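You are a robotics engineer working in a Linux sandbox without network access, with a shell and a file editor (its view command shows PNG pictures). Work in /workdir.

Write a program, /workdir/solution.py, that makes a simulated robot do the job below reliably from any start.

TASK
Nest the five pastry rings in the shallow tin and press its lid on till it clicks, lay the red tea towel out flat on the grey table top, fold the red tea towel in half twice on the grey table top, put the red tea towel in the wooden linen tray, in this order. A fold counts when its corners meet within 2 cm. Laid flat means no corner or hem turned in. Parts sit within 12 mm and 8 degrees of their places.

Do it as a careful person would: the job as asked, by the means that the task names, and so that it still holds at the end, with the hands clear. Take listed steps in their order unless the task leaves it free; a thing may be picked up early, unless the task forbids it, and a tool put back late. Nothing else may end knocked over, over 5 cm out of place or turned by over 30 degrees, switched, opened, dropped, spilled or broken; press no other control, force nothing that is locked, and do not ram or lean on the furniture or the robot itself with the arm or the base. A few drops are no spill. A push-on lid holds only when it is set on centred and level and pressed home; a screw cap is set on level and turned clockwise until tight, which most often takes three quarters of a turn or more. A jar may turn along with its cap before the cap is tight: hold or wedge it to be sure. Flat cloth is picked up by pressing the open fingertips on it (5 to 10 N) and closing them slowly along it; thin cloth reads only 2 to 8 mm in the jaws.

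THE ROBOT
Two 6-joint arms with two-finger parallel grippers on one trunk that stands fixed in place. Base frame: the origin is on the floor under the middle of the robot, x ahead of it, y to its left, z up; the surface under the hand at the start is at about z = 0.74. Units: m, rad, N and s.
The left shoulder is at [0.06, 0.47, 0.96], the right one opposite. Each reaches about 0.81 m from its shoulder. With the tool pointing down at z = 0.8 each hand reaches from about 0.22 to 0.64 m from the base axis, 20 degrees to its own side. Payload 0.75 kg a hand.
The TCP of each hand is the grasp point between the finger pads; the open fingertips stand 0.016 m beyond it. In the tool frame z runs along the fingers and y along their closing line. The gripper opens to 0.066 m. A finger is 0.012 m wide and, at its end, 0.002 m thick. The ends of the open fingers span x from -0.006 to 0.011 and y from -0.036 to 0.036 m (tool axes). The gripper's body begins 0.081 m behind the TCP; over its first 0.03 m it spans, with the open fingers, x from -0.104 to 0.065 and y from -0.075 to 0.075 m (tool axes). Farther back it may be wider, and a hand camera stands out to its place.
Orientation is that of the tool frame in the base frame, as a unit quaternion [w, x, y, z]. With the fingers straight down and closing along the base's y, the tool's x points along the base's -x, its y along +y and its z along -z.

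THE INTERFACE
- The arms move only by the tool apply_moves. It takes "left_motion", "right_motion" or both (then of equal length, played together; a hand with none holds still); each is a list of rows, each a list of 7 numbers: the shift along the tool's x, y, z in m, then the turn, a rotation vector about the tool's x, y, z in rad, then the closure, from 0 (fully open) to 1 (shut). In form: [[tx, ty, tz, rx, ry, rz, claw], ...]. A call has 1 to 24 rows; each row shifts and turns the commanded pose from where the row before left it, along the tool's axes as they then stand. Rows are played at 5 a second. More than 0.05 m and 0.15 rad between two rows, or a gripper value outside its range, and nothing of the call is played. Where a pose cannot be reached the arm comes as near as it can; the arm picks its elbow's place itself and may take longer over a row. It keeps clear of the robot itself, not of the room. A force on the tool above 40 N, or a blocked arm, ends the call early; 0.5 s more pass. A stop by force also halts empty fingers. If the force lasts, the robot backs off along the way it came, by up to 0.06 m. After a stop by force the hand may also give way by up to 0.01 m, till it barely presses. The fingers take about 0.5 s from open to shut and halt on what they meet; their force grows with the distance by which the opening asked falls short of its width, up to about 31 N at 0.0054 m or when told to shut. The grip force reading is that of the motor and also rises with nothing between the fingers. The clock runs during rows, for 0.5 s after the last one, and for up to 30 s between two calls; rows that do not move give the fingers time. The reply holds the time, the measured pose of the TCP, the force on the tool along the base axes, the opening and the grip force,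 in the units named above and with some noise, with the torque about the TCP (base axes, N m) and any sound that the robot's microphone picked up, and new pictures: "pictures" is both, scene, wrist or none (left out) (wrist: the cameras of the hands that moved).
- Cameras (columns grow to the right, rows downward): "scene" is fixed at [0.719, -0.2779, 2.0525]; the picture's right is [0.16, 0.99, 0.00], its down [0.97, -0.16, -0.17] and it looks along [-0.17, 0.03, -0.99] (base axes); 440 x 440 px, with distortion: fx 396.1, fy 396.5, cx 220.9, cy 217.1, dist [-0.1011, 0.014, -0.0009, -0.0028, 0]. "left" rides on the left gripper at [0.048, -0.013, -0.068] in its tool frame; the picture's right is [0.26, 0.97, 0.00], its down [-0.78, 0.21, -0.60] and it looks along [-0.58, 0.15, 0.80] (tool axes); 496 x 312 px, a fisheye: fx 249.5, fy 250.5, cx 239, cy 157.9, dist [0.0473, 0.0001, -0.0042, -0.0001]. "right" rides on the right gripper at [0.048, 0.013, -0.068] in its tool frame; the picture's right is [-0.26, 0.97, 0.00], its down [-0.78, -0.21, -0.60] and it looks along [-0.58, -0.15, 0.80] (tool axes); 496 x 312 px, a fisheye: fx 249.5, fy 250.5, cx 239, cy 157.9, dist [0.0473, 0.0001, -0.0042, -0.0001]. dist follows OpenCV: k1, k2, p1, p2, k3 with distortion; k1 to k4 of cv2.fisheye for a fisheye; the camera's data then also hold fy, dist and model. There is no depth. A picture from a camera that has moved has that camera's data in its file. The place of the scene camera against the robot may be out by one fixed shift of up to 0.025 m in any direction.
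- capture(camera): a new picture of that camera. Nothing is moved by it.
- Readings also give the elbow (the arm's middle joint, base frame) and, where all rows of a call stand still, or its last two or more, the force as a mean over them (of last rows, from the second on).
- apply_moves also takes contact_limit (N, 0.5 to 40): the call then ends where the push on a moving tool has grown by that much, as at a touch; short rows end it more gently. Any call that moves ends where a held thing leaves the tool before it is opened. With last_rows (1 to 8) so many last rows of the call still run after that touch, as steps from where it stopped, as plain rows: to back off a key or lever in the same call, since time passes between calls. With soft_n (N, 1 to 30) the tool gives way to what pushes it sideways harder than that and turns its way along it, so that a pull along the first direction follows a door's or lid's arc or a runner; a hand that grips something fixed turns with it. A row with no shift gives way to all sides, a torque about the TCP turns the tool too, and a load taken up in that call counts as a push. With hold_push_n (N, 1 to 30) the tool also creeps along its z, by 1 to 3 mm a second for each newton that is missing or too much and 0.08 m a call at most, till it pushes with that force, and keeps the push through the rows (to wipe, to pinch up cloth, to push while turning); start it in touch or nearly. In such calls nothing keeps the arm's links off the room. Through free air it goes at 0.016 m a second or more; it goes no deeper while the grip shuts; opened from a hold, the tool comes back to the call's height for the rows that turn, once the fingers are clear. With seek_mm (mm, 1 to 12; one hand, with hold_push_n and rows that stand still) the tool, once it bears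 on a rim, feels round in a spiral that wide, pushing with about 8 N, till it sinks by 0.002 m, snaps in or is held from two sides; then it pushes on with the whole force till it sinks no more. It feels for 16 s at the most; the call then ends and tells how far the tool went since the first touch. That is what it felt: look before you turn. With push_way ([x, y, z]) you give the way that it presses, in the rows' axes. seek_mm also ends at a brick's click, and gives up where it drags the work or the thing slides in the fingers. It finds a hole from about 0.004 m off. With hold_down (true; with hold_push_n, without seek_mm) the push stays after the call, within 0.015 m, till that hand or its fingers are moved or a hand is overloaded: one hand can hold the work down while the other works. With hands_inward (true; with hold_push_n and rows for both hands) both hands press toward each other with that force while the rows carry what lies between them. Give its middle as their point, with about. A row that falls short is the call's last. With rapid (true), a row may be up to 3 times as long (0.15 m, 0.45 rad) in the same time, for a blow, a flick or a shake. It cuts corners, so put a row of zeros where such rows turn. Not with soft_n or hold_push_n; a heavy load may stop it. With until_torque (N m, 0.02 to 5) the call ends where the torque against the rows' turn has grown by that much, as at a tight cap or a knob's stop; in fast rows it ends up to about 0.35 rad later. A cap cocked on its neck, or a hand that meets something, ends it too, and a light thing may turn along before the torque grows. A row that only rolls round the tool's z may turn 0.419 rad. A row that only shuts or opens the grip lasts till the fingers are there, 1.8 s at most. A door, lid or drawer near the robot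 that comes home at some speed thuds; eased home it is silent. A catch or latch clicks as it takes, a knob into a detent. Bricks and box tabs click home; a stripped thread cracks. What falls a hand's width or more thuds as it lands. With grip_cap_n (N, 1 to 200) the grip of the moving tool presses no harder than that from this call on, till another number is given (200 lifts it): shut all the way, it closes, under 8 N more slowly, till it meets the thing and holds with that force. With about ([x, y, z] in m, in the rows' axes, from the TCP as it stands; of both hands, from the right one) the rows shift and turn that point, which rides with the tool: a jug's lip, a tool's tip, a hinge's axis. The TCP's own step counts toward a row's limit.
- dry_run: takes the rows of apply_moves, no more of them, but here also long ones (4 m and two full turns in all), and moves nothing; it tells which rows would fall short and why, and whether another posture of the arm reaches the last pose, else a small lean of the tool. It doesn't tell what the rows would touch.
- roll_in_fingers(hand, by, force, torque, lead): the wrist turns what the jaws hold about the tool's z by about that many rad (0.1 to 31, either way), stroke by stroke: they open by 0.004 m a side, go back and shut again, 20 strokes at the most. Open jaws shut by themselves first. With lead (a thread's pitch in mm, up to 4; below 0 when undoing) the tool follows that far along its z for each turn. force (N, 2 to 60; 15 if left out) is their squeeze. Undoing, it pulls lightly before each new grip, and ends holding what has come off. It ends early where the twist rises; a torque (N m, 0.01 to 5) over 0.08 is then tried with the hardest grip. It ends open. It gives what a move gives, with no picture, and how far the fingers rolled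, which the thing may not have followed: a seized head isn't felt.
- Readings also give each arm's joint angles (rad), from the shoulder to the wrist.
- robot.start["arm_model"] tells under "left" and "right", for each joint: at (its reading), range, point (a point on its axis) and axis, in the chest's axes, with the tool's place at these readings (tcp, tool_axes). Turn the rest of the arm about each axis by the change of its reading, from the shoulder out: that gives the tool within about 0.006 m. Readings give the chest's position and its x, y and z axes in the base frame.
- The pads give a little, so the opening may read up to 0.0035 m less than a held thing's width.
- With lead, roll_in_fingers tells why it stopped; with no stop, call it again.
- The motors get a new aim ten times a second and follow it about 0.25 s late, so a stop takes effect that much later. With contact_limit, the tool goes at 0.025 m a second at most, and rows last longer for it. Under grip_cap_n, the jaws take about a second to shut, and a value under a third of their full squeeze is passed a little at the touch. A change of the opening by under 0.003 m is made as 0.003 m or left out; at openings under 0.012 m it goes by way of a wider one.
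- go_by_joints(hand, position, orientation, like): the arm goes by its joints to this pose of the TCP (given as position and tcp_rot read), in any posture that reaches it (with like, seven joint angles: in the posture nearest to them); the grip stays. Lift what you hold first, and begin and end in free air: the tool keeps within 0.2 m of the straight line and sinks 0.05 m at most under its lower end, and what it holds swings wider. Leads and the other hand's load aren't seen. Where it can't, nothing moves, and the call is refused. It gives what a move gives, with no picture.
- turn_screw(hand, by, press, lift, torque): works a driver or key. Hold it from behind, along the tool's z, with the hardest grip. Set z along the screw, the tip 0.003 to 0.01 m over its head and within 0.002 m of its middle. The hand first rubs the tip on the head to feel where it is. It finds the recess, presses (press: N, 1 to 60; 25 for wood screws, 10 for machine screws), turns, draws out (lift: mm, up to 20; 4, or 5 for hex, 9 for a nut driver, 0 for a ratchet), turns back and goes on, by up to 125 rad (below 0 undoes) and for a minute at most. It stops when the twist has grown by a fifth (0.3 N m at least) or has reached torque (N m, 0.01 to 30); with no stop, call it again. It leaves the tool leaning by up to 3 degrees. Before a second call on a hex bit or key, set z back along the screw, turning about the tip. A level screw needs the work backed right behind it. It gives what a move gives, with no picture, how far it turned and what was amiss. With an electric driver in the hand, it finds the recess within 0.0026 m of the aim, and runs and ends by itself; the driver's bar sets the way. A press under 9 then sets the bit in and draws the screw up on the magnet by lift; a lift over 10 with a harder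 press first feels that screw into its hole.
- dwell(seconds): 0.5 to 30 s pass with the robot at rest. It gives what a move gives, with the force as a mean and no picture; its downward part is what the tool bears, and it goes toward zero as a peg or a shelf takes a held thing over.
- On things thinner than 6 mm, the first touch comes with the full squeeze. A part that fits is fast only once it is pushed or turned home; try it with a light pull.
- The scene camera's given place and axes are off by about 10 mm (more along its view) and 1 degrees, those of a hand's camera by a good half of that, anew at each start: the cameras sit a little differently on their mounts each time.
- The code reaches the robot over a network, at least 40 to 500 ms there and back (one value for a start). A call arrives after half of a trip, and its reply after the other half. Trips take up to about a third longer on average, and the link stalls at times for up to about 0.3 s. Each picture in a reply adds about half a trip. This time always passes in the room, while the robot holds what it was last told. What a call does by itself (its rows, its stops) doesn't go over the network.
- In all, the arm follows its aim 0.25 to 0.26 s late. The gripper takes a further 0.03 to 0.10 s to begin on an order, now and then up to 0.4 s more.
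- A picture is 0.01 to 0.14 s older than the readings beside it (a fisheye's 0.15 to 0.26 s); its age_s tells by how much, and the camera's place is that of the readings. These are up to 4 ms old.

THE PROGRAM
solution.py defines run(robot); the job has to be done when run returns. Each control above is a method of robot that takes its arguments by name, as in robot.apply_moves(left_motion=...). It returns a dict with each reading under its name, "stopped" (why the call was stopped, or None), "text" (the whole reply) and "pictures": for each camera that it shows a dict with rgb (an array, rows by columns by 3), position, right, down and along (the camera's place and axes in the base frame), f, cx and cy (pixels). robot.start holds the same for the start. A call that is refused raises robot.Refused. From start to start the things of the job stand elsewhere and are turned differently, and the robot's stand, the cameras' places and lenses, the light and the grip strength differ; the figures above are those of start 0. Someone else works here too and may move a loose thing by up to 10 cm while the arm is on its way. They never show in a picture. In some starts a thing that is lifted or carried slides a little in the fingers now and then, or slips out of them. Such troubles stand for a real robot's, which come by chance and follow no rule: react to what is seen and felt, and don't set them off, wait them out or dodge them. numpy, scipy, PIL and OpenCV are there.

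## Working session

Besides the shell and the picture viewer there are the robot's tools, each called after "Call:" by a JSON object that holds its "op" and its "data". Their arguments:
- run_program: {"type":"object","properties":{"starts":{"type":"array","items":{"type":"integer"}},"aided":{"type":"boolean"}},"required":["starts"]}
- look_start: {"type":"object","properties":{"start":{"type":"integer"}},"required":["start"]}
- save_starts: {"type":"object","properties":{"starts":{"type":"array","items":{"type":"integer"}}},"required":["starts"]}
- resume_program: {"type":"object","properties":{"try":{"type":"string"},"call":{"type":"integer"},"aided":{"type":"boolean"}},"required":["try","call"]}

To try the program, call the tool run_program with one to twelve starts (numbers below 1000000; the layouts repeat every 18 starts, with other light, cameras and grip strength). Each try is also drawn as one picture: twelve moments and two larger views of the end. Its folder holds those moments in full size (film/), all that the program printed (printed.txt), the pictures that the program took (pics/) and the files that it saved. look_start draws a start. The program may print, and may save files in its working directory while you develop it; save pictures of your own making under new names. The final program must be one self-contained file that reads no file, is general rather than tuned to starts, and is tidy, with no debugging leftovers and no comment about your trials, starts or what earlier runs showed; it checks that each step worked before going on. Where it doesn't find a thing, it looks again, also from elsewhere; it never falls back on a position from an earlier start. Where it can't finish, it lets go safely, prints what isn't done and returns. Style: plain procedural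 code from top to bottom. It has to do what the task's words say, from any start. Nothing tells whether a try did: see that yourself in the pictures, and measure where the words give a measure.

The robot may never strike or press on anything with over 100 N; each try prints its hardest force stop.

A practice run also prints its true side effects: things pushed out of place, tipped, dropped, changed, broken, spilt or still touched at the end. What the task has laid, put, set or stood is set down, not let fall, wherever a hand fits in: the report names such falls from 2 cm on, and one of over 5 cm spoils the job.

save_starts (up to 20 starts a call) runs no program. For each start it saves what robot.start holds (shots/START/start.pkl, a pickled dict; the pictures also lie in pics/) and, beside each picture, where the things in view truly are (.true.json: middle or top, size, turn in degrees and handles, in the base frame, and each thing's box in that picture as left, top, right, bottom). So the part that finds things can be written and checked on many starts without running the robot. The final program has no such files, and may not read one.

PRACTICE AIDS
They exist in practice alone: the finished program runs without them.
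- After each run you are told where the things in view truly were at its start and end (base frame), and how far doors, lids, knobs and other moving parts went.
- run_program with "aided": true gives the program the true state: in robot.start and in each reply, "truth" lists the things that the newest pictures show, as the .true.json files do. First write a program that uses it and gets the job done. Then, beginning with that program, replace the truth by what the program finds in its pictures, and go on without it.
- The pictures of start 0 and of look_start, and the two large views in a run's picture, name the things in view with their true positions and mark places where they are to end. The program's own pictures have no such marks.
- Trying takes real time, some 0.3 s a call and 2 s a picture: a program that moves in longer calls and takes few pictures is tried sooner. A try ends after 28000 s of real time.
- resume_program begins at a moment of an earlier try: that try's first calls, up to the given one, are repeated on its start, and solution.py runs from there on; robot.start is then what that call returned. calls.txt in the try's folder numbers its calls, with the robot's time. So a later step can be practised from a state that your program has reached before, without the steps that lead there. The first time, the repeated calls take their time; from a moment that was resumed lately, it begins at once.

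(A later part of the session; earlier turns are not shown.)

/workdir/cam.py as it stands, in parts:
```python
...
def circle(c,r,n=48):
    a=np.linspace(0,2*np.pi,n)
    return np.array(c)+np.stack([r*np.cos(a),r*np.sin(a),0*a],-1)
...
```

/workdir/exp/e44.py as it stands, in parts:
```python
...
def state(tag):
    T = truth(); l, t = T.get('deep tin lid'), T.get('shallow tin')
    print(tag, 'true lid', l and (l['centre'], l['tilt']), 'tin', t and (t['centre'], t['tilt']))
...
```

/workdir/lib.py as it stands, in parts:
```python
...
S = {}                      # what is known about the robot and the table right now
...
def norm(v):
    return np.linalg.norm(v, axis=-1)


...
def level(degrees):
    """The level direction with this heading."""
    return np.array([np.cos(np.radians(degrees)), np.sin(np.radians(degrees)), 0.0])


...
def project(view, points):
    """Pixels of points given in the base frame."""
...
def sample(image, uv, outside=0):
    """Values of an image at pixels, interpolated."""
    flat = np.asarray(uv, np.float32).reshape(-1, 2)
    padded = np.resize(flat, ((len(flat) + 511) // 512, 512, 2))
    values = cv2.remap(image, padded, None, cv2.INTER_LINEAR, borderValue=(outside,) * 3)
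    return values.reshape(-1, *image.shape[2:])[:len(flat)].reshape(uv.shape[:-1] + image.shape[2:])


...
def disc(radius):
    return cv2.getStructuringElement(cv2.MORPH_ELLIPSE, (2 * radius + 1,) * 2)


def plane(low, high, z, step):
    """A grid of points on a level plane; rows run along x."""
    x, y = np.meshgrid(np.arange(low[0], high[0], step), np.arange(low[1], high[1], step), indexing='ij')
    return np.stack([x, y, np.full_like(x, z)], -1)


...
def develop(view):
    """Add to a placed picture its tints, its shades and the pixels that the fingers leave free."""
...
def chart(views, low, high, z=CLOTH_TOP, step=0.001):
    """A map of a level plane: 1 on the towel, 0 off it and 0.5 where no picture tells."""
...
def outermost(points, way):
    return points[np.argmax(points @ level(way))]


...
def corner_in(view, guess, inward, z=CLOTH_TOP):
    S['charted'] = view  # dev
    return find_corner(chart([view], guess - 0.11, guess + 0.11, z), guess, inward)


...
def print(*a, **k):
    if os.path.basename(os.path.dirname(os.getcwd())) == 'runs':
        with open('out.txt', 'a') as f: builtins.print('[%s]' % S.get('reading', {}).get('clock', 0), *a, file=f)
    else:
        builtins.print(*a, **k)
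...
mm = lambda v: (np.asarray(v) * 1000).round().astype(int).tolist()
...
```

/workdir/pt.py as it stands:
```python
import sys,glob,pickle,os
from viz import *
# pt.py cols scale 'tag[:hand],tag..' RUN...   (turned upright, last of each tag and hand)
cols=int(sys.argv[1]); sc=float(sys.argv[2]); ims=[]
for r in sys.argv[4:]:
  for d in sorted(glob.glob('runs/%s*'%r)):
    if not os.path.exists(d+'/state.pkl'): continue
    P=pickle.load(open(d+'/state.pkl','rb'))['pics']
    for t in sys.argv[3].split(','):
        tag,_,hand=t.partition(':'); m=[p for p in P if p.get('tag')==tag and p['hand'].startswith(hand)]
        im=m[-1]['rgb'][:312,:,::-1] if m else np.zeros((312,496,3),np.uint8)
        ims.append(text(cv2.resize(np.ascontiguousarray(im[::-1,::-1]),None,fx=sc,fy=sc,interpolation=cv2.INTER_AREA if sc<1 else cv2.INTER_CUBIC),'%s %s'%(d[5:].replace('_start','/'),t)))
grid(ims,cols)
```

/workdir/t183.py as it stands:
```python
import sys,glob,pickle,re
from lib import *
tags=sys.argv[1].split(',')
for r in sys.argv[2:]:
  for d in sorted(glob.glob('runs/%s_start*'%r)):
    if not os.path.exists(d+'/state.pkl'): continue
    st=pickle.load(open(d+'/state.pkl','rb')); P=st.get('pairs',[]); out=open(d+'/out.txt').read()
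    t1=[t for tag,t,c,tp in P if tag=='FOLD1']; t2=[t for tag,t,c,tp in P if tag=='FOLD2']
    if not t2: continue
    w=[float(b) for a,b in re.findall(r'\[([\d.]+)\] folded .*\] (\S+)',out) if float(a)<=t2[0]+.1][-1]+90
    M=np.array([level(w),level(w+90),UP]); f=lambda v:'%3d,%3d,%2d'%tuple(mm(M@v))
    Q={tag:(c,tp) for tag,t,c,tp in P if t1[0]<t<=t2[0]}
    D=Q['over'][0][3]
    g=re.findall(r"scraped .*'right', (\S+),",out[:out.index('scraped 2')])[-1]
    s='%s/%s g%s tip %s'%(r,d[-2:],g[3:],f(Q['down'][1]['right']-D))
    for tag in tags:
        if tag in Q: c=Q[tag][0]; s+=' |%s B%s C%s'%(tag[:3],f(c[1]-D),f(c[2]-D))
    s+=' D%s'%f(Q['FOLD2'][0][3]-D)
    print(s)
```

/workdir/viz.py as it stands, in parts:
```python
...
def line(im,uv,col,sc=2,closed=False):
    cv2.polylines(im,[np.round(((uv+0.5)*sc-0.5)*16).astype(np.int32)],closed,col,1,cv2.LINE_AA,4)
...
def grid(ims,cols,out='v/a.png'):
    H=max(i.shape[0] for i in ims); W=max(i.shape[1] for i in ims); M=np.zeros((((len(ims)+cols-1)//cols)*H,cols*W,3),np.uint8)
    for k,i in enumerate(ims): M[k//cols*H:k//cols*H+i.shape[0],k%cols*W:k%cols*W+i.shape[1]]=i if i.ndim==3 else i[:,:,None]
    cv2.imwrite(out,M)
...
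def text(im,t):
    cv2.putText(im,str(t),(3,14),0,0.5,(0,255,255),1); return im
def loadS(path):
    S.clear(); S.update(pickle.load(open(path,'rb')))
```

```bash
cd /workdir; cat t184.py; cat viz.py | head -40
```

```text
import sys,glob,pickle,re
from lib import *
rows=[]
for r in sys.argv[1:]:
  for d in sorted(glob.glob('runs/%s_start*'%r)):
    if not os.path.exists(d+'/state.pkl'): continue
    st=pickle.load(open(d+'/state.pkl','rb')); P=st.get('pairs',[]); out=open(d+'/out.txt').read()
    t1=[t for tag,t,c,tp in P if tag=='FOLD1']; t2=[t for tag,t,c,tp in P if tag=='FOLD2']; t3=[(t,c) for tag,t,c,tp in P if tag=='TRAY']
    if not t2: continue
    W=[(float(a),float(b)) for a,b in re.findall(r'\[([\d.]+)\] folded .*\] (\S+)',out)]
    w=[b for a,b in W if a<=t2[0]+.1][-1]+90
    M=np.array([level(w),level(w+90)]); f=lambda v:1000*(M@v)
    Q={tag:(c,tp) for tag,t,c,tp in P if t1[0]<t<=t2[0]}
    m=re.search(r'far corner 2 (\[.*?\]) from guess (\[.*?\]) upper (\[.*?\])',out); outer=np.array(eval(m[1]))/1000; up=np.array(eval(m[3]))/1000
    ho=Q['half over'][0]; ov=Q['over'][0]; F=Q['FOLD2'][0]
    row=dict(id='%s/%s'%(r,d[-2:]),verr=f(outer-ho[3]),up=f(up),AD=f(ho[0]-ho[3]),Dmove=f(ov[3]-ho[3]),over=f(ov[2]-ov[3]),tipC=f(Q['over'][1]['right']-ov[2]),F=np.array([f(F[k]-F[3]) for k in range(4)]),Dend=f(F[3]-ov[3]))
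    if t3:
        w=[b for a,b in W if a<=t3[0][0]+.1][-1]; M=np.array([level(w),level(w+90)]); c=t3[0][1]; row['T']=np.array([f(c[k]-c[3]) for k in range(4)])
    rows.append(row)
pickle.dump(rows,open('rows.pkl','wb'))
np.set_printoptions(precision=0,suppress=True)
for r in rows: print(r['id'],*['%s %-11s'%(k,r[k].round()) for k in ('verr','up','AD','Dmove','over','tipC','Dend')],'C',r['F'][2].round())
np.set_printoptions(precision=1)
for k in ('verr','up','AD','Dmove','over','tipC','Dend'): a=np.array([r[k] for r in rows]); print(k,a.mean(0),a.std(0))
from lib import *
def big(view,sc=2):
    return cv2.resize(view['rgb'][:,:,::-1],None,fx=sc,fy=sc,interpolation=cv2.INTER_CUBIC)
def circ(c,r,axis=(0,0,1),n=64):
    a=np.linspace(0,2*np.pi,n); M=swing(UP,unit(axis)) if unit(axis)[2]>-0.99 else np.eye(3)
    return np.array(c)+np.stack([r*np.cos(a),r*np.sin(a),0*a],-1)@M.T
def line(im,uv,col,sc=2,closed=False):
    cv2.polylines(im,[np.round(((uv+0.5)*sc-0.5)*16).astype(np.int32)],closed,col,1,cv2.LINE_AA,4)
def dots(im,uv,col,sc=2,r=1):
    for p in np.reshape(uv,(-1,2)): cv2.circle(im,tuple(np.round((p+0.5)*sc-0.5).astype(int).tolist()),r,col,-1)
def grid(ims,cols,out='v/a.png'):
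    H=max(i.shape[0] for i in ims); W=max(i.shape[1] for i in ims); M=np.zeros((((len(ims)+cols-1)//cols)*H,cols*W,3),np.uint8)
    for k,i in enumerate(ims): M[k//cols*H:k//cols*H+i.shape[0],k%cols*W:k%cols*W+i.shape[1]]=i if i.ndim==3 else i[:,:,None]
    cv2.imwrite(out,M)
def crop(im,uv,half,sc=2):
    c=(np.array(uv)*sc).astype(int); p=cv2.copyMakeBorder(im,half,half,half,half,0); c=np.clip(c,0,[im.shape[1],im.shape[0]])
    return p[c[1]:c[1]+2*half,c[0]:c[0]+2*half]
def text(im,t):
    cv2.putText(im,str(t),(3,14),0,0.5,(0,255,255),1); return im
def loadS(path):
    S.clear(); S.update(pickle.load(open(path,'rb')))
```

```bash
cd /workdir; cat > t186.py <<'E'
import sys,glob,pickle,re
from viz import *
ims=[]; R=[]
for r in sys.argv[1:]:
  for d in sorted(glob.glob('runs/%s_start*'%r)):
    if not os.path.exists(d+'/state.pkl'): continue
    loadS(d+'/state.pkl'); P=S.get('pairs',[]); out=open(d+'/out.txt').read()
    t1=[t for tag,t,c,tp in P if tag=='FOLD1']; t2=[t for tag,t,c,tp in P if tag=='FOLD2']
    if not t2: continue
    W=[(float(a),float(b)) for a,b in re.findall(r'\[([\d.]+)\] folded .*\] (\S+)',out)]
    w=[b for a,b in W if a<=t2[0]+.1][-1]+90
    M=np.array([level(w),level(w+90)]); f=lambda v:np.round(1000*(M@v))
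    Q={tag:(c,tp) for tag,t,c,tp in P if t1[0]<t<=t2[0]}
    m=re.search(r'far corner 2 (\[.*?\]) from guess (\[.*?\]) upper (\[.*?\])',out); outer=np.array(eval(m[1]))/1000
    F=Q['FOLD2'][0]; s=d[-2:]+' final C %s B %s A %s'%(f(F[2]-F[3]),f(F[1]-F[3]),f(F[0]-F[3])); row=[f(F[2]-F[3]),f(F[1]-F[3])]
    for tag in ('hover','over'):
        v=develop([p for p in S['pics'] if p['tag']==tag+' fold 2' and p['hand']=='right'][-1]); c,tp=Q[tag]
        tip,way,sc=corner_in(v,outer,w+135,outer[2])
        s+='\n    %-6s seen-first %s seen-D %s  tips-seen %s tips-D %s C-D %s score %.2f way %d'%(tag,f(tip-outer),f(tip-c[3]),f(tp['right']-tip),f(tp['right']-c[3]),f(c[2]-c[3]),sc,way-w-135)
        pts=plane(outer-0.07,outer+0.07,outer[2],0.0005); im=sample(v['rgb'],project(v,pts))[:,:,::-1].copy()
        px=lambda q:tuple((((q[:2]-pts[0,0,:2])/0.0005)[::-1]).round().astype(int).tolist())
        for an in (way-45,way+45): cv2.line(im,px(tip),px(tip+0.04*level(an)),(255,255,0),1)
        cv2.circle(im,px(c[3]),3,(0,255,0),-1); cv2.circle(im,px(c[0]),3,(255,0,0),-1); cv2.circle(im,px(F[2]),3,(0,255,255),-1); cv2.circle(im,px(F[3]),3,(0,255,0),1)
        ims.append(text(np.ascontiguousarray(im[::-1,::-1]),d[-2:]+' '+tag))
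    print(s)
grid(ims,6)
E
python3 t186.py 132
```

```text
36 final C [ 7. -2.] B [ 7. -5.] A [7. 6.]
    hover  seen-first [ 0. -1.] seen-D [3. 1.]  tips-seen [-33.  27.] tips-D [-29.  28.] C-D [-39.  28.] score 0.64 way -15
    over   seen-first [9. 6.] seen-D [8. 4.]  tips-seen [-28.  21.] tips-D [-21.  25.] C-D [-30.  26.] score 0.50 way -7
39 final C [25.  3.] B [23. -5.] A [4. 3.]
    hover  seen-first [ 6. 37.] seen-D [16. 41.]  tips-seen [-41. -11.] tips-D [-25.  30.] C-D [-36.  30.] score 0.57 way 9
    over   seen-first [-9. 24.] seen-D [ 7. 32.]  tips-seen [-14.  -0.] tips-D [-6. 31.] C-D [-15.  34.] score 0.53 way -32
41 final C [ 5. -1.] B [9. 7.] A [3. 3.]
    hover  seen-first [-0.  5.] seen-D [7. 3.]  tips-seen [-37.  20.] tips-D [-29.  23.] C-D [-40.  25.] score 0.62 way -18
    over   seen-first [0. 5.] seen-D [6. 2.]  tips-seen [-25.  20.] tips-D [-19.  21.] C-D [-28.  28.] score 0.54 way -23
44 final C [  3. -20.] B [  9. -24.] A [-1. -9.]
    hover  seen-first [0. 2.] seen-D [  3. -14.]  tips-seen [-37.  25.] tips-D [-34.  11.] C-D [-42.  18.] score 0.60 way -7
    over   seen-first [-3. 16.] seen-D [3. 2.]  tips-seen [-20.   7.] tips-D [-17.   9.] C-D [-24.  17.] score 0.50 way -21
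45 final C [ 7. -8.] B [19.  0.] A [5. 0.]
    hover  seen-first [-4.  1.] seen-D [3. 4.]  tips-seen [-30.  21.] tips-D [-27.  25.] C-D [-37.  16.] score 0.67 way -19
    over   seen-first [-1. 12.] seen-D [ 6. 13.]  tips-seen [-21.  13.] tips-D [-15.  27.] C-D [-23.  19.] score 0.53 way -18
46 final C [-5.  1.] B [-5. -4.] A [-2.  1.]
    hover  seen-first [10. -1.] seen-D [ 1. -2.]  tips-seen [-47.  27.] tips-D [-46.  25.] C-D [-52.  30.] score 0.74 way 1
    over   seen-first [11.  0.] seen-D [ 0. -1.]  tips-seen [-35.  24.] tips-D [-35.  24.] C-D [-43.  26.] score 0.61 way -1
49 final C [14.  6.] B [35. 30.] A [-1. 14.]
    hover  seen-first [ 4. -2.] seen-D [-6. -3.]  tips-seen [-37.  35.] tips-D [-43.  32.] C-D [-48.  33.] score 0.60 way -8
    over   seen-first [8. 4.] seen-D [-4.  4.]  tips-seen [-28.  27.] tips-D [-32.  31.] C-D [-35.  37.] score 0.52 way -13
66 final C [-3.  6.] B [-1.  9.] A [2. 1.]
    hover  seen-first [11. -5.] seen-D [5. 2.]  tips-seen [-46.  28.] tips-D [-41.  31.] C-D [-46.  29.] score 0.79 way -2
    over   seen-first [14. -4.] seen-D [5. 3.]  tips-seen [-36.  28.] tips-D [-31.  31.] C-D [-35.  30.] score 0.62 way -4
71 final C [6. 5.] B [1. 2.] A [4. 4.]
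    hover  seen-first [ 3. -4.] seen-D [-3. -1.]  tips-seen [-38.  30.] tips-D [-42.  29.] C-D [-44.  31.] score 0.66 way -5
    over   seen-first [5. 1.] seen-D [-1.  4.]  tips-seen [-28.  25.] tips-D [-29.  28.] C-D [-31.  32.] score 0.51 way -6
72 final C [16. -3.] B [21. -6.] A [1. 5.]
    hover  seen-first [-6. -1.] seen-D [ 0. -0.]  tips-seen [-31.  26.] tips-D [-30.  25.] C-D [-40.  28.] score 0.47 way -16
    over   seen-first [ 6. 46.] seen-D [16. 48.]  tips-seen [-28. -21.] tips-D [-12.  27.] C-D [-21.  31.] score 0.51 way 34
```

View /workdir/v/a.png

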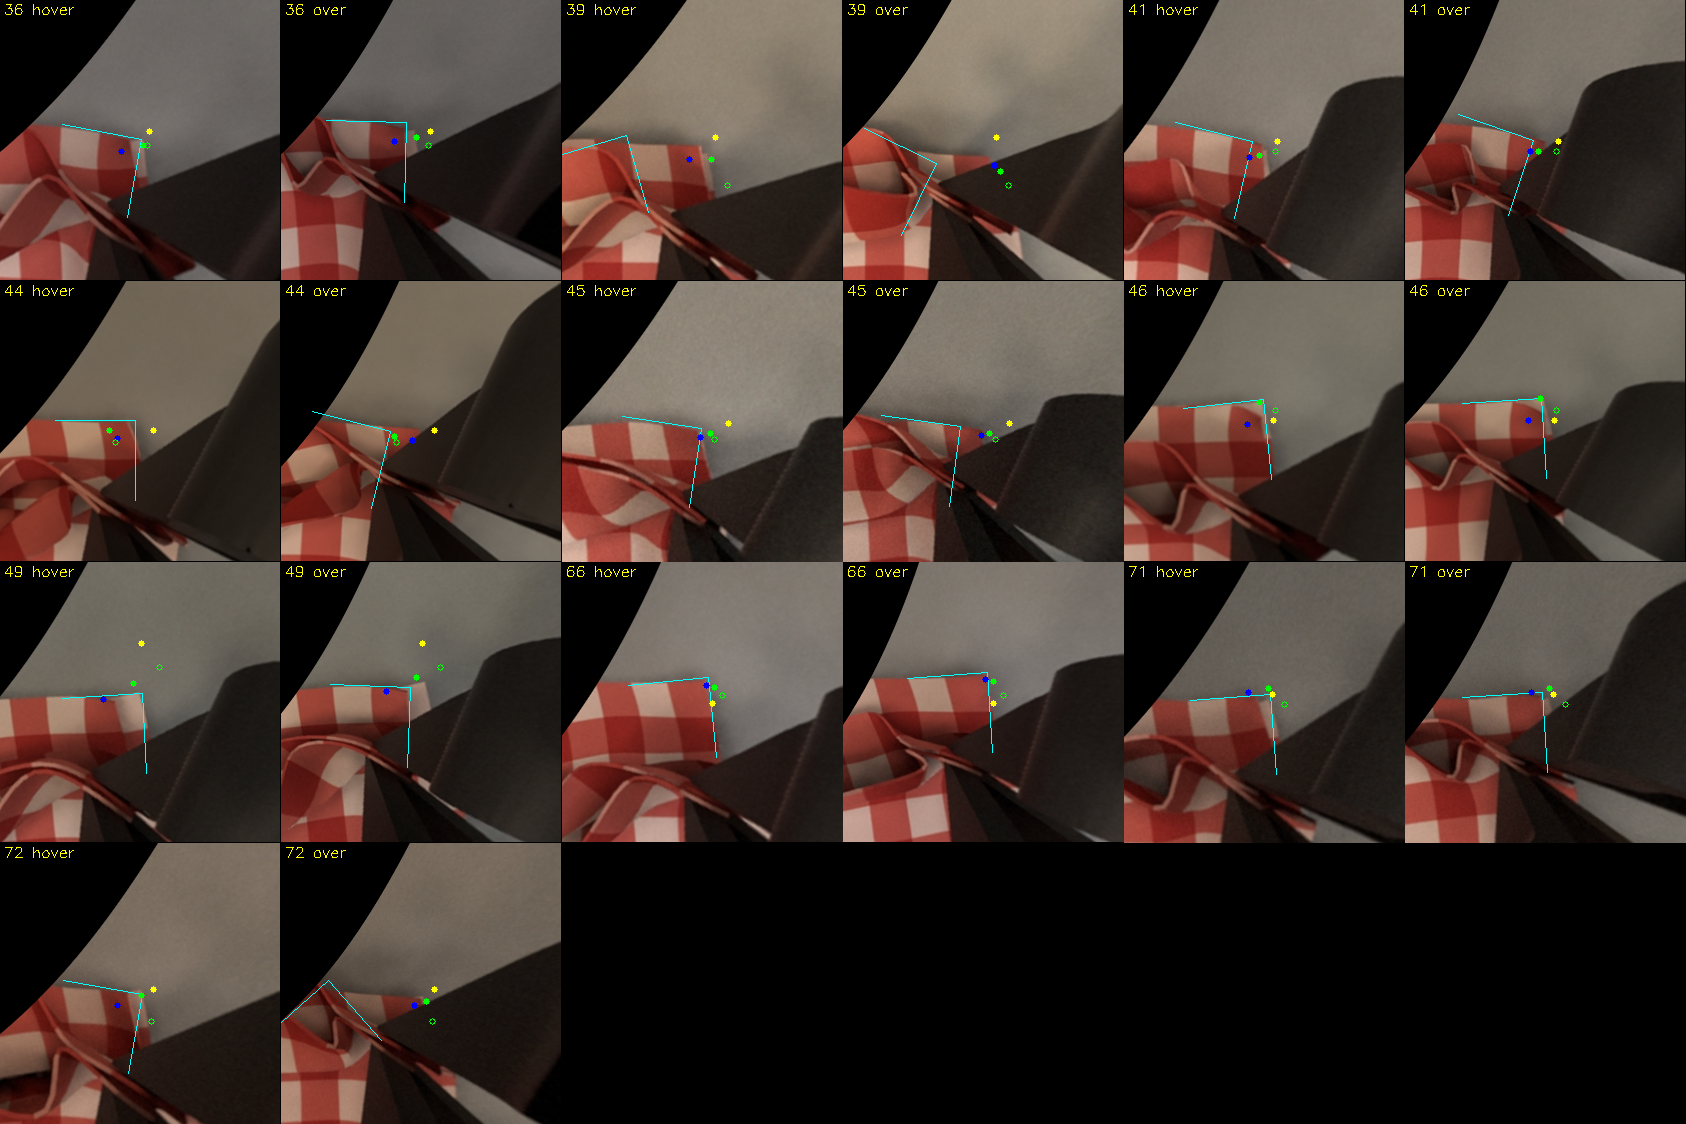

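```bash
cd /workdir; python3 pt.py 6 0.6 'drawn in fold 2:left,drawn in fold 2:right,half over fold 2:left,half over fold 2:right,over fold 2:left,after 2:right' 132_start3 132_start41 132_start44 132_start45 132_start46 132_start49 132_start66 132_start7[12]; python3 t183.py 'half over,nearly over,hover,over,pinned,opened,FOLD2' 132
```

```text
132/36 g024 tip -22, 23, 4 |hal B-135, 41,126 C-134, 41,117 |nea B-76, 29,118 C-73, 29,110 |hov B-48, 22,76 C-44, 24,68 |ove B-34, 24,47 C-30, 26,39 |pin B-36, 23,35 C-32, 25,27 |ope B -6, -3,10 C-20,  3,34 |FOL B  2,-10, 7 C  2, -7, 8 D -5, -6, 0
132/39 g029 tip  -6, 31, 4 |hal B-114, 41,126 C-118, 46,119 |nea B-58, 34,119 C-58, 41,112 |hov B-33, 25,76 C-30, 33,70 |ove B-18, 26,46 C-15, 34,40 |pin B-18, 26,35 C-16, 33,29 |ope B  3, -2,22 C  1, 12,29 |FOL B 15, -8, 0 C 17,  0, 8 D -7, -3, 0
132/41 g025 tip -17, 20, 5 |hal B-129, 47,110 C-131, 45,119 |nea B-67, 34,105 C-70, 33,114 |hov B-38, 27,62 C-42, 24,71 |ove B-24, 28,31 C-28, 28,40 |pin B-23, 27,21 C-27, 26,30 |ope B  1,  9,23 C-13,  8,37 |FOL B  8, -2, 7 C  4,-10, 7 D -1, -9, 0
132/44 g025 tip -16, 12, 8 |hal B-119, 22,116 C-122, 44,111 |nea B-74,  5,108 C-67, 28,104 |hov B-49,  0,57 C-39, 20,61 |ove B-35, -3,32 C-24, 17,34 |pin B-34,  0,25 C-23, 20,26 |ope B -8,-15,22 C-18,  0,36 |FOL B  6,-25, 4 C  0,-20,10 D -3, -1, 0
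132/45 g024 tip -15, 26, 4 |hal B-120, 32,119 C-121, 18,111 |nea B-60, 28,112 C-66, 17,104 |hov B-30, 23,72 C-37, 15,61 |ove B-17, 28,41 C-23, 19,30 |pin B-17, 27,30 C-23, 19,19 |ope B  1,  5,17 C-32, 15,19 |FOL B 16, -2, 4 C  3,-11, 9 D -4, -2, 0
132/46 g024 tip -34, 22, 7 |hal B-141, 50,129 C-142, 56,123 |nea B-85, 30,121 C-82, 36,115 |hov B-57, 23,78 C-54, 30,73 |ove B-48, 19,46 C-43, 26,41 |pin B-47, 19,37 C-42, 25,33 |ope B-20, -7,18 C-19, -1,25 |FOL B-12,-11, 8 C-12, -6, 9 D -7, -7, 0
132/49 g027 tip -31, 29, 8 |hal B-127, 58,121 C-128, 56,124 |nea B-73, 44,113 C-76, 45,116 |hov B-48, 34,69 C-51, 35,71 |ove B-33, 36,42 C-35, 37,44 |pin B-31, 35,36 C-34, 35,38 |ope B -4, 10,31 C-15, 25,37 |FOL B 37, 17, 0 C 16, -6, 5 D  3,-13, 0
132/66 g024 tip -33, 29, 2 |hal B-124, 42,120 C-126, 43,122 |nea B-78, 30,114 C-78, 33,115 |hov B-50, 26,73 C-49, 29,74 |ove B-35, 28,43 C-35, 30,44 |pin B-38, 26,28 C-37, 29,30 |ope B-13, 15,16 C-35, 30,28 |FOL B -8,  5, 9 C-11,  2, 9 D -8, -4, 0
132/71 g025 tip -27, 29, 5 |hal B-129, 33,120 C-133, 48,120 |nea B-77, 20,111 C-73, 36,111 |hov B-51, 16,65 C-44, 31,70 |ove B-36, 15,38 C-31, 32,41 |pin B-35, 16,28 C-29, 31,31 |ope B-11,  4,16 C -9, 15,17 |FOL B -8, -5, 8 C -3, -1, 8 D -9, -7, 0
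132/72 g025 tip -13, 26, 5 |hal B-128, 40,123 C-132, 42,118 |nea B-68, 33,116 C-68, 37,111 |hov B-36, 25,72 C-37, 29,68 |ove B-20, 26,46 C-21, 31,41 |pin B-21, 26,34 C-22, 30,29 |ope B -4,  0,27 C-12, 17,33 |FOL B 11, -8, 0 C  6, -5, 4 D-10, -2, 0
```

View /workdir/v/a.png

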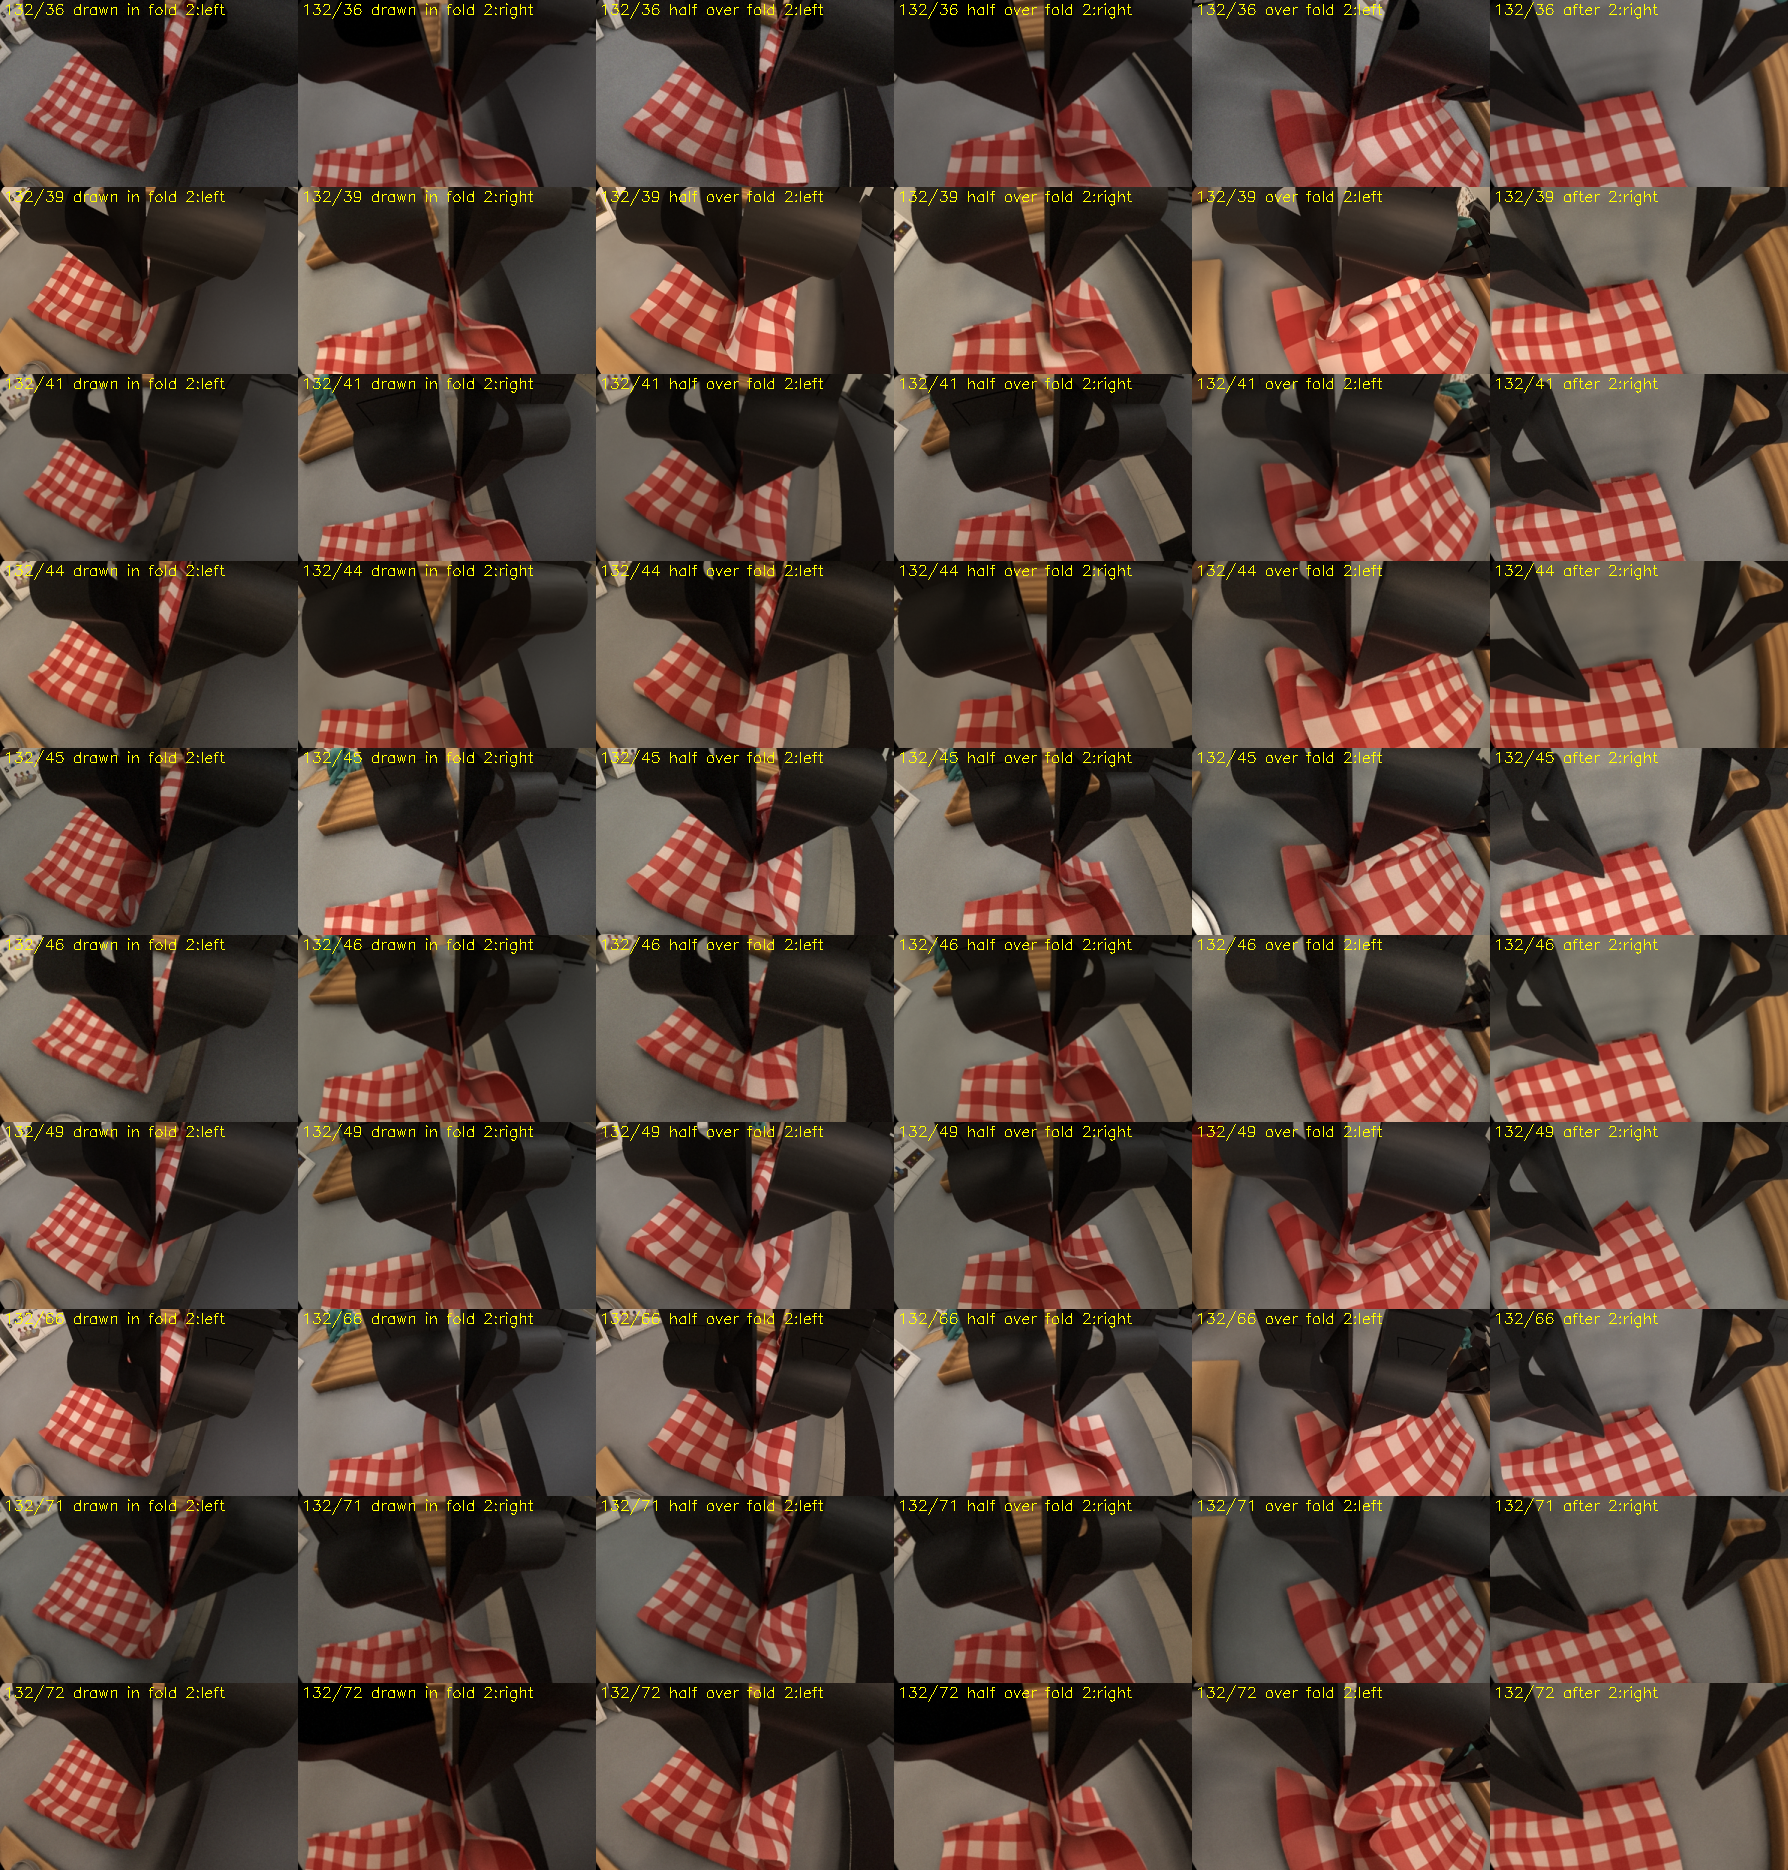

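```bash
cd /workdir; python3 pt.py 6 0.6 'drawn in fold 1:left,drawn in fold 1:right,half over fold 1:left,half over fold 1:right,over fold 1:left,over fold 1:right' 132_start3 132_start41 132_start44 132_start45 132_start46 132_start49 132_start66 132_start7[12]
```

```text
(no output)
```

View /workdir/v/a.png

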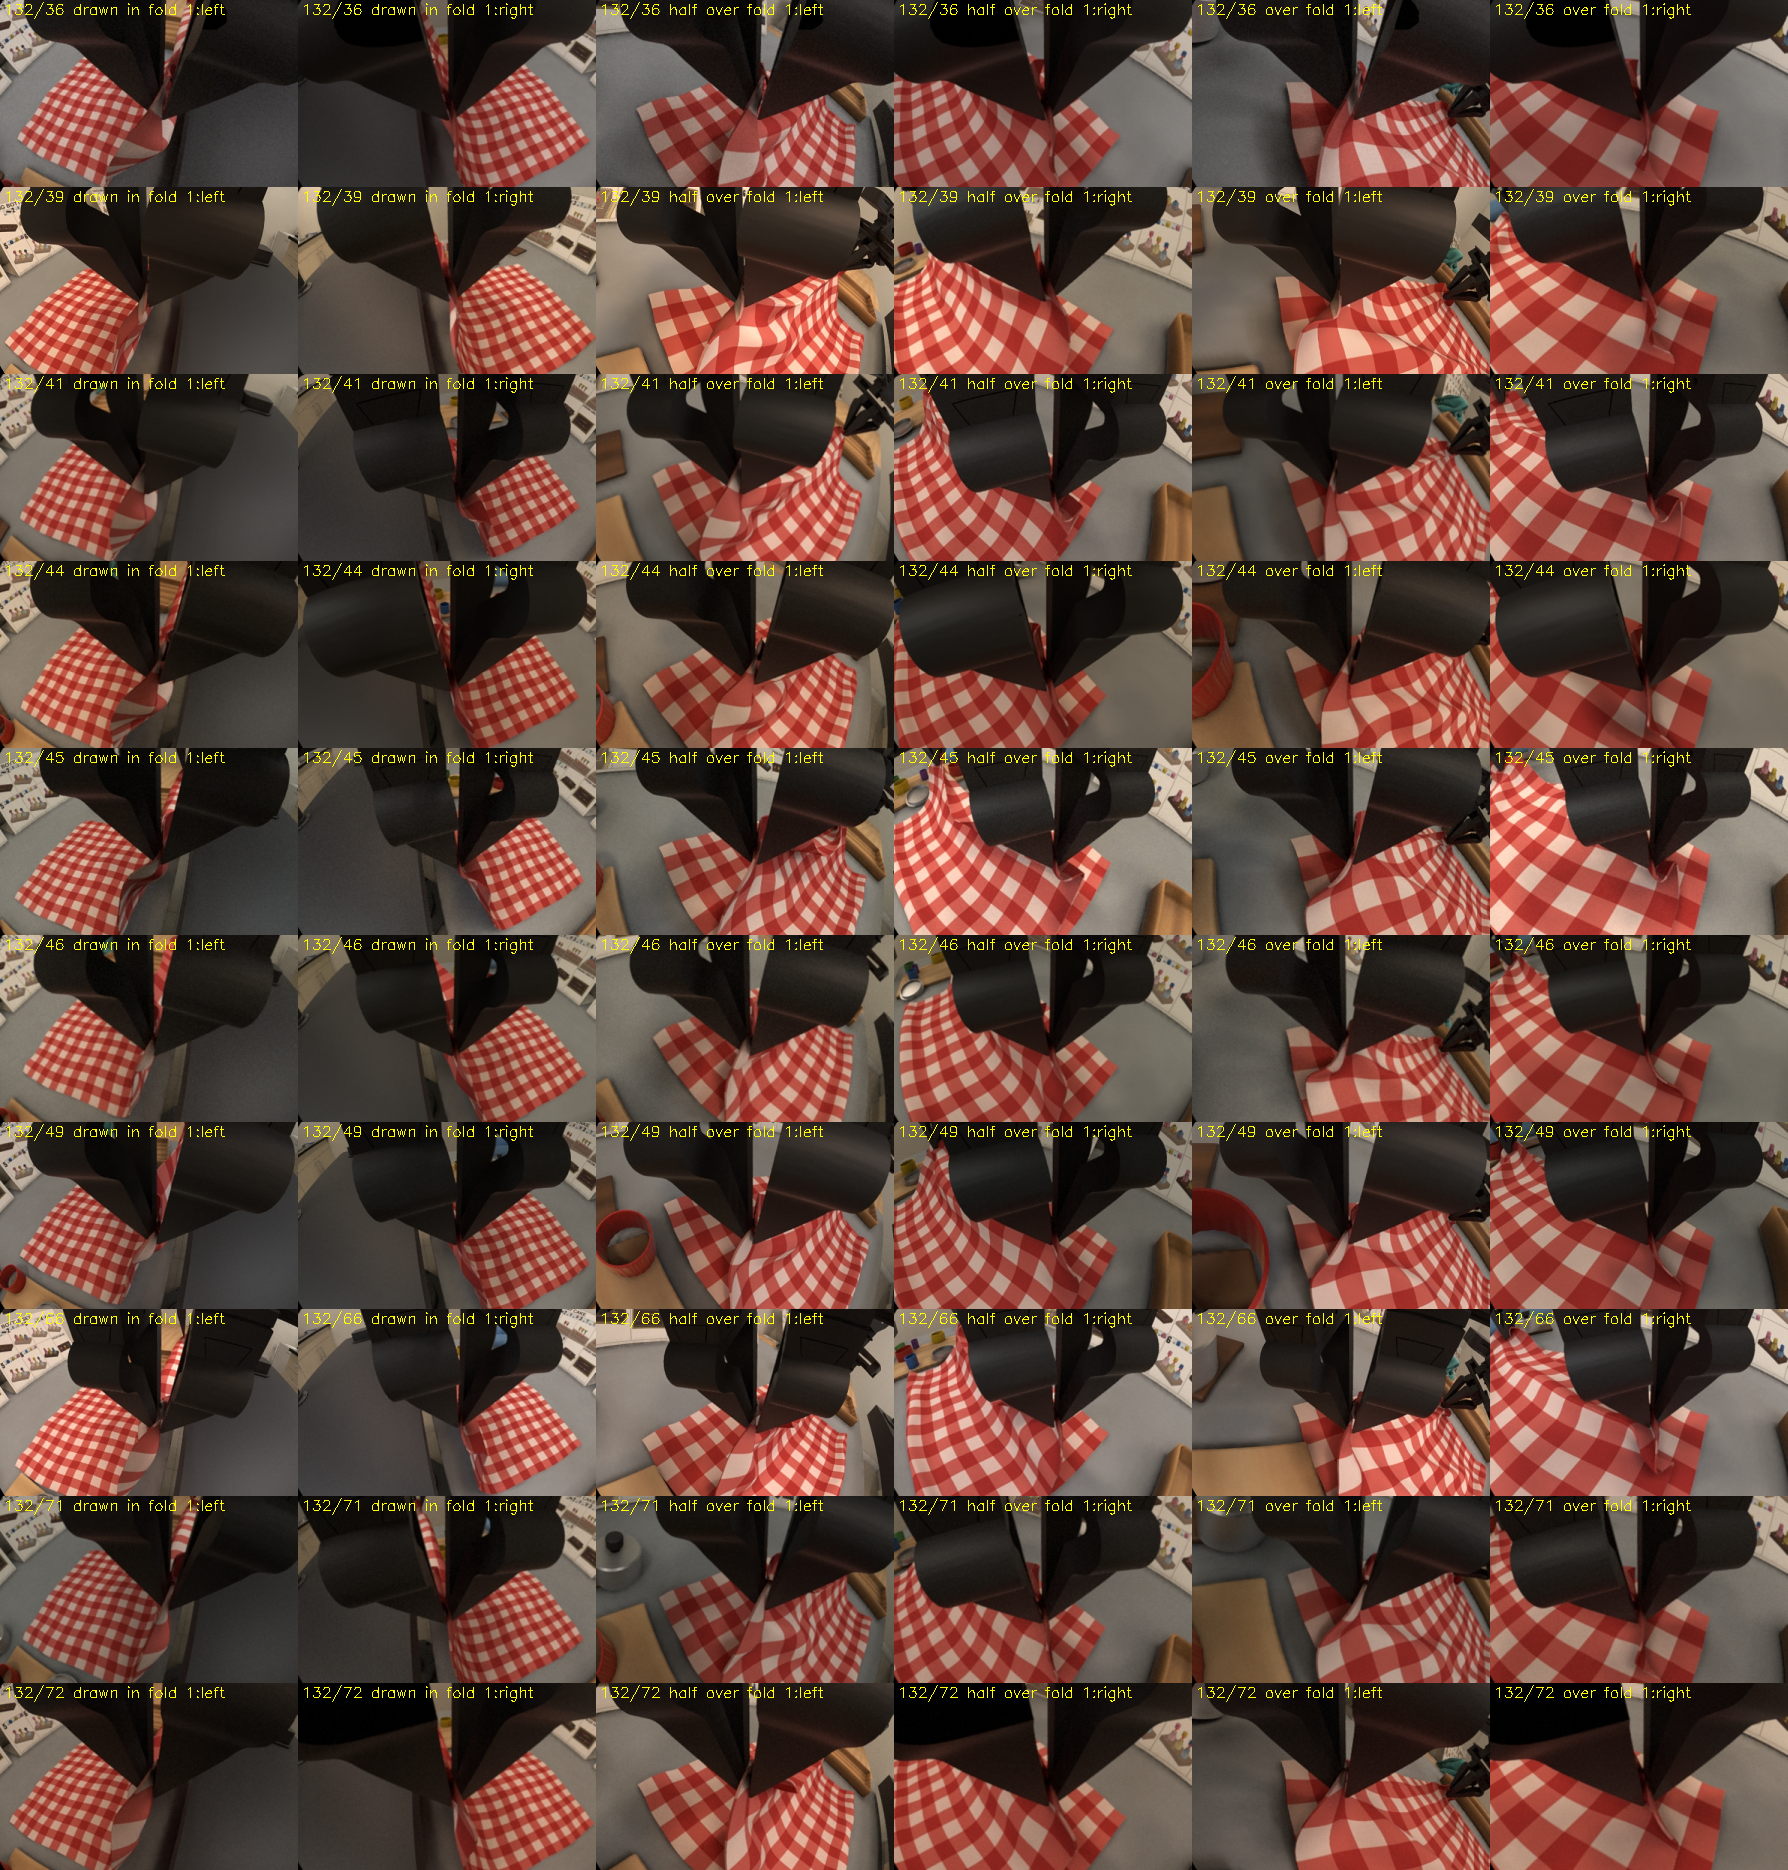

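```bash
cd /workdir; cat > t187.py <<'E'
import sys,glob,pickle,re
from viz import *
ims=[]; R=[]
def hem_corner(view,guess,ahead):
    plan=chart([view],guess-0.06,guess+0.06,guess[2])
    pts=plan['points'][(plan['cloth']>0.6)&(norm(plan['points']-guess)<0.04)]
    tip=outermost(pts,ahead-45)
    near=pts[norm(pts-tip)<0.02]
    return tip, sum(np.percentile((near-tip)@level(w),97)*level(w) for w in (ahead,ahead-90))+tip, plan
for r in sys.argv[1:]:
  for d in sorted(glob.glob('runs/%s_start*'%r)):
    if not os.path.exists(d+'/state.pkl'): continue
    loadS(d+'/state.pkl'); P=S.get('pairs',[]); out=open(d+'/out.txt').read()
    t1=[t for tag,t,c,tp in P if tag=='FOLD1']; t2=[t for tag,t,c,tp in P if tag=='FOLD2']
    if not t2: continue
    W=[(float(a),float(b)) for a,b in re.findall(r'\[([\d.]+)\] folded .*\] (\S+)',out)]
    w=[b for a,b in W if a<=t2[0]+.1][-1]+90
    M=np.array([level(w),level(w+90)]); f=lambda v:np.round(1000*(M@v))
    Q={tag:(c,tp) for tag,t,c,tp in P if t1[0]<t<=t2[0]}
    m=re.search(r'far corner 2 (\[.*?\]) from guess (\[.*?\]) upper (\[.*?\])',out); outer=np.array(eval(m[1]))/1000
    F=Q['FOLD2'][0]; c,tp=Q['hover']; pin=Q['over'][1]['right']
    v=develop([p for p in S['pics'] if p['tag']=='hover fold 2' and p['hand']=='right'][-1])
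    a,b,plan=hem_corner(v,outer,w)
    print(d[-2:],'C',f(F[2]-F[3]),'B',f(F[1]-F[3]),'A',f(F[0]-F[3]),'| tip-first',f(a-outer),'box-first',f(b-outer),'box-D',f(b-c[3]),'pin-box',f(pin-b),'Az',mm(c[0]-c[3])[2] if 0 else round(1000*(c[0]-c[3])[2]), 'Dmoves',*[f(Q[k][0][3]-Q['half over'][0][3]) for k in ('nearly over','hover','over','pinned','FOLD2')])
    R.append([*f(pin-b),*f((F[2]+F[1])/2-(F[3]+F[0])/2),*f(F[2]-F[3])])
    pts=plan['points']; im=cv2.resize(sample(v['rgb'],project(v,pts))[:,:,::-1].copy(),None,fx=2.5,fy=2.5)
    cl=cv2.resize((plan['cloth']>0.6).astype(np.uint8),None,fx=2.5,fy=2.5,interpolation=0); im[(cl-cv2.erode(cl,disc(1)))>0]=(255,255,0)
    px=lambda q:tuple((((q[:2]-pts[0,0,:2])/0.0004)[::-1]).round().astype(int).tolist())
    cv2.circle(im,px(c[3]),3,(0,255,0),-1); cv2.circle(im,px(c[0]),3,(255,0,0),-1); cv2.circle(im,px(b),4,(0,255,255),1)
    ims.append(text(np.ascontiguousarray(im[::-1,::-1]),d[-2:]))
R=np.array(R); np.set_printoptions(precision=1,suppress=True)
for k,n in ((2,'mean'),(4,'C')): print(n,'sd',R[:,k:k+2].std(0),'after',(R[:,k:k+2]-R[:,:2]).std(0),'tail',(R[:,k:k+2]-R[:,:2]).mean(0), np.median(R[:,k:k+2]-R[:,:2],axis=0))
grid(ims,5)
E
python3 t187.py 132
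```

```text
36 C [ 7. -2.] B [ 7. -5.] A [7. 6.] | tip-first [-2. -1.] box-first [2. 1.] box-D [6. 2.] pin-box [-22.  26.] Az 13 Dmoves [ 2. -0.] [ 2. -0.] [6. 3.] [ 3. -1.] [ 2. -2.]
39 C [25.  3.] B [23. -5.] A [4. 3.] | tip-first [-4.  2.] box-first [-2.  1.] box-D [8. 5.] pin-box [-21.  23.] Az 18 Dmoves [0. 0.] [0. 0.] [-6. -3.] [-11.  -6.] [-14.  -7.]
41 C [ 5. -1.] B [9. 7.] A [3. 3.] | tip-first [-3.  2.] box-first [2. 2.] box-D [ 9. -1.] pin-box [-26.  23.] Az 12 Dmoves [0. 0.] [ 1. -0.] [3. 1.] [ 9. -5.] [ 2. -8.]
44 C [  3. -20.] B [  9. -24.] A [-1. -9.] | tip-first [-1.  6.] box-first [1. 4.] box-D [  4. -11.] pin-box [-24.  18.] Az 15 Dmoves [0. 0.] [0. 0.] [-3. -2.] [-5. -2.] [-6. -2.]
45 C [ 7. -8.] B [19.  0.] A [5. 0.] | tip-first [-4.  4.] box-first [-0.  3.] box-D [6. 6.] pin-box [-21.  22.] Az 14 Dmoves [0. 0.] [0. 0.] [0. 1.] [ 3. -1.] [-3. -1.]
46 C [-5.  1.] B [-5. -4.] A [-2.  1.] | tip-first [8. 0.] box-first [ 9. -0.] box-D [-1. -1.] pin-box [-32.  25.] Az 16 Dmoves [ 8. -2.] [ 8. -2.] [10. -2.] [ 9. -6.] [ 3. -9.]
49 C [14.  6.] B [35. 30.] A [-1. 14.] | tip-first [ 3. -1.] box-first [ 4. -1.] box-D [-6. -2.] pin-box [-24.  32.] Az 13 Dmoves [ 2. -1.] [ 2. -1.] [ 5. -3.] [ 5. -6.] [  7. -16.]
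66 C [-3.  6.] B [-1.  9.] A [2. 1.] | tip-first [ 9. -2.] box-first [11. -3.] box-D [5. 4.] pin-box [-32.  27.] Az 13 Dmoves [ 9. -3.] [10. -3.] [13. -3.] [ 9. -6.] [ 5. -7.]
71 C [6. 5.] B [1. 2.] A [4. 4.] | tip-first [-2. -3.] box-first [ 4. -2.] box-D [-3.  1.] pin-box [-26.  28.] Az 13 Dmoves [ 3. -2.] [ 5. -2.] [ 5. -2.] [ 5. -7.] [-5. -8.]
72 C [16. -3.] B [21. -6.] A [1. 5.] | tip-first [-6.  1.] box-first [-3.  0.] box-D [3. 0.] pin-box [-19.  25.] Az 17 Dmoves [0. 0.] [0. 0.] [-3. -2.] [-9. -4.] [-13.  -4.]
mean sd [9.5 7.6] after [7.  5.1] tail [ 33.1 -26.7] [ 31.  -26.5]
C sd [8.5 7.5] after [5.7 5. ] tail [ 32.2 -26.2] [ 30. -25.]
```

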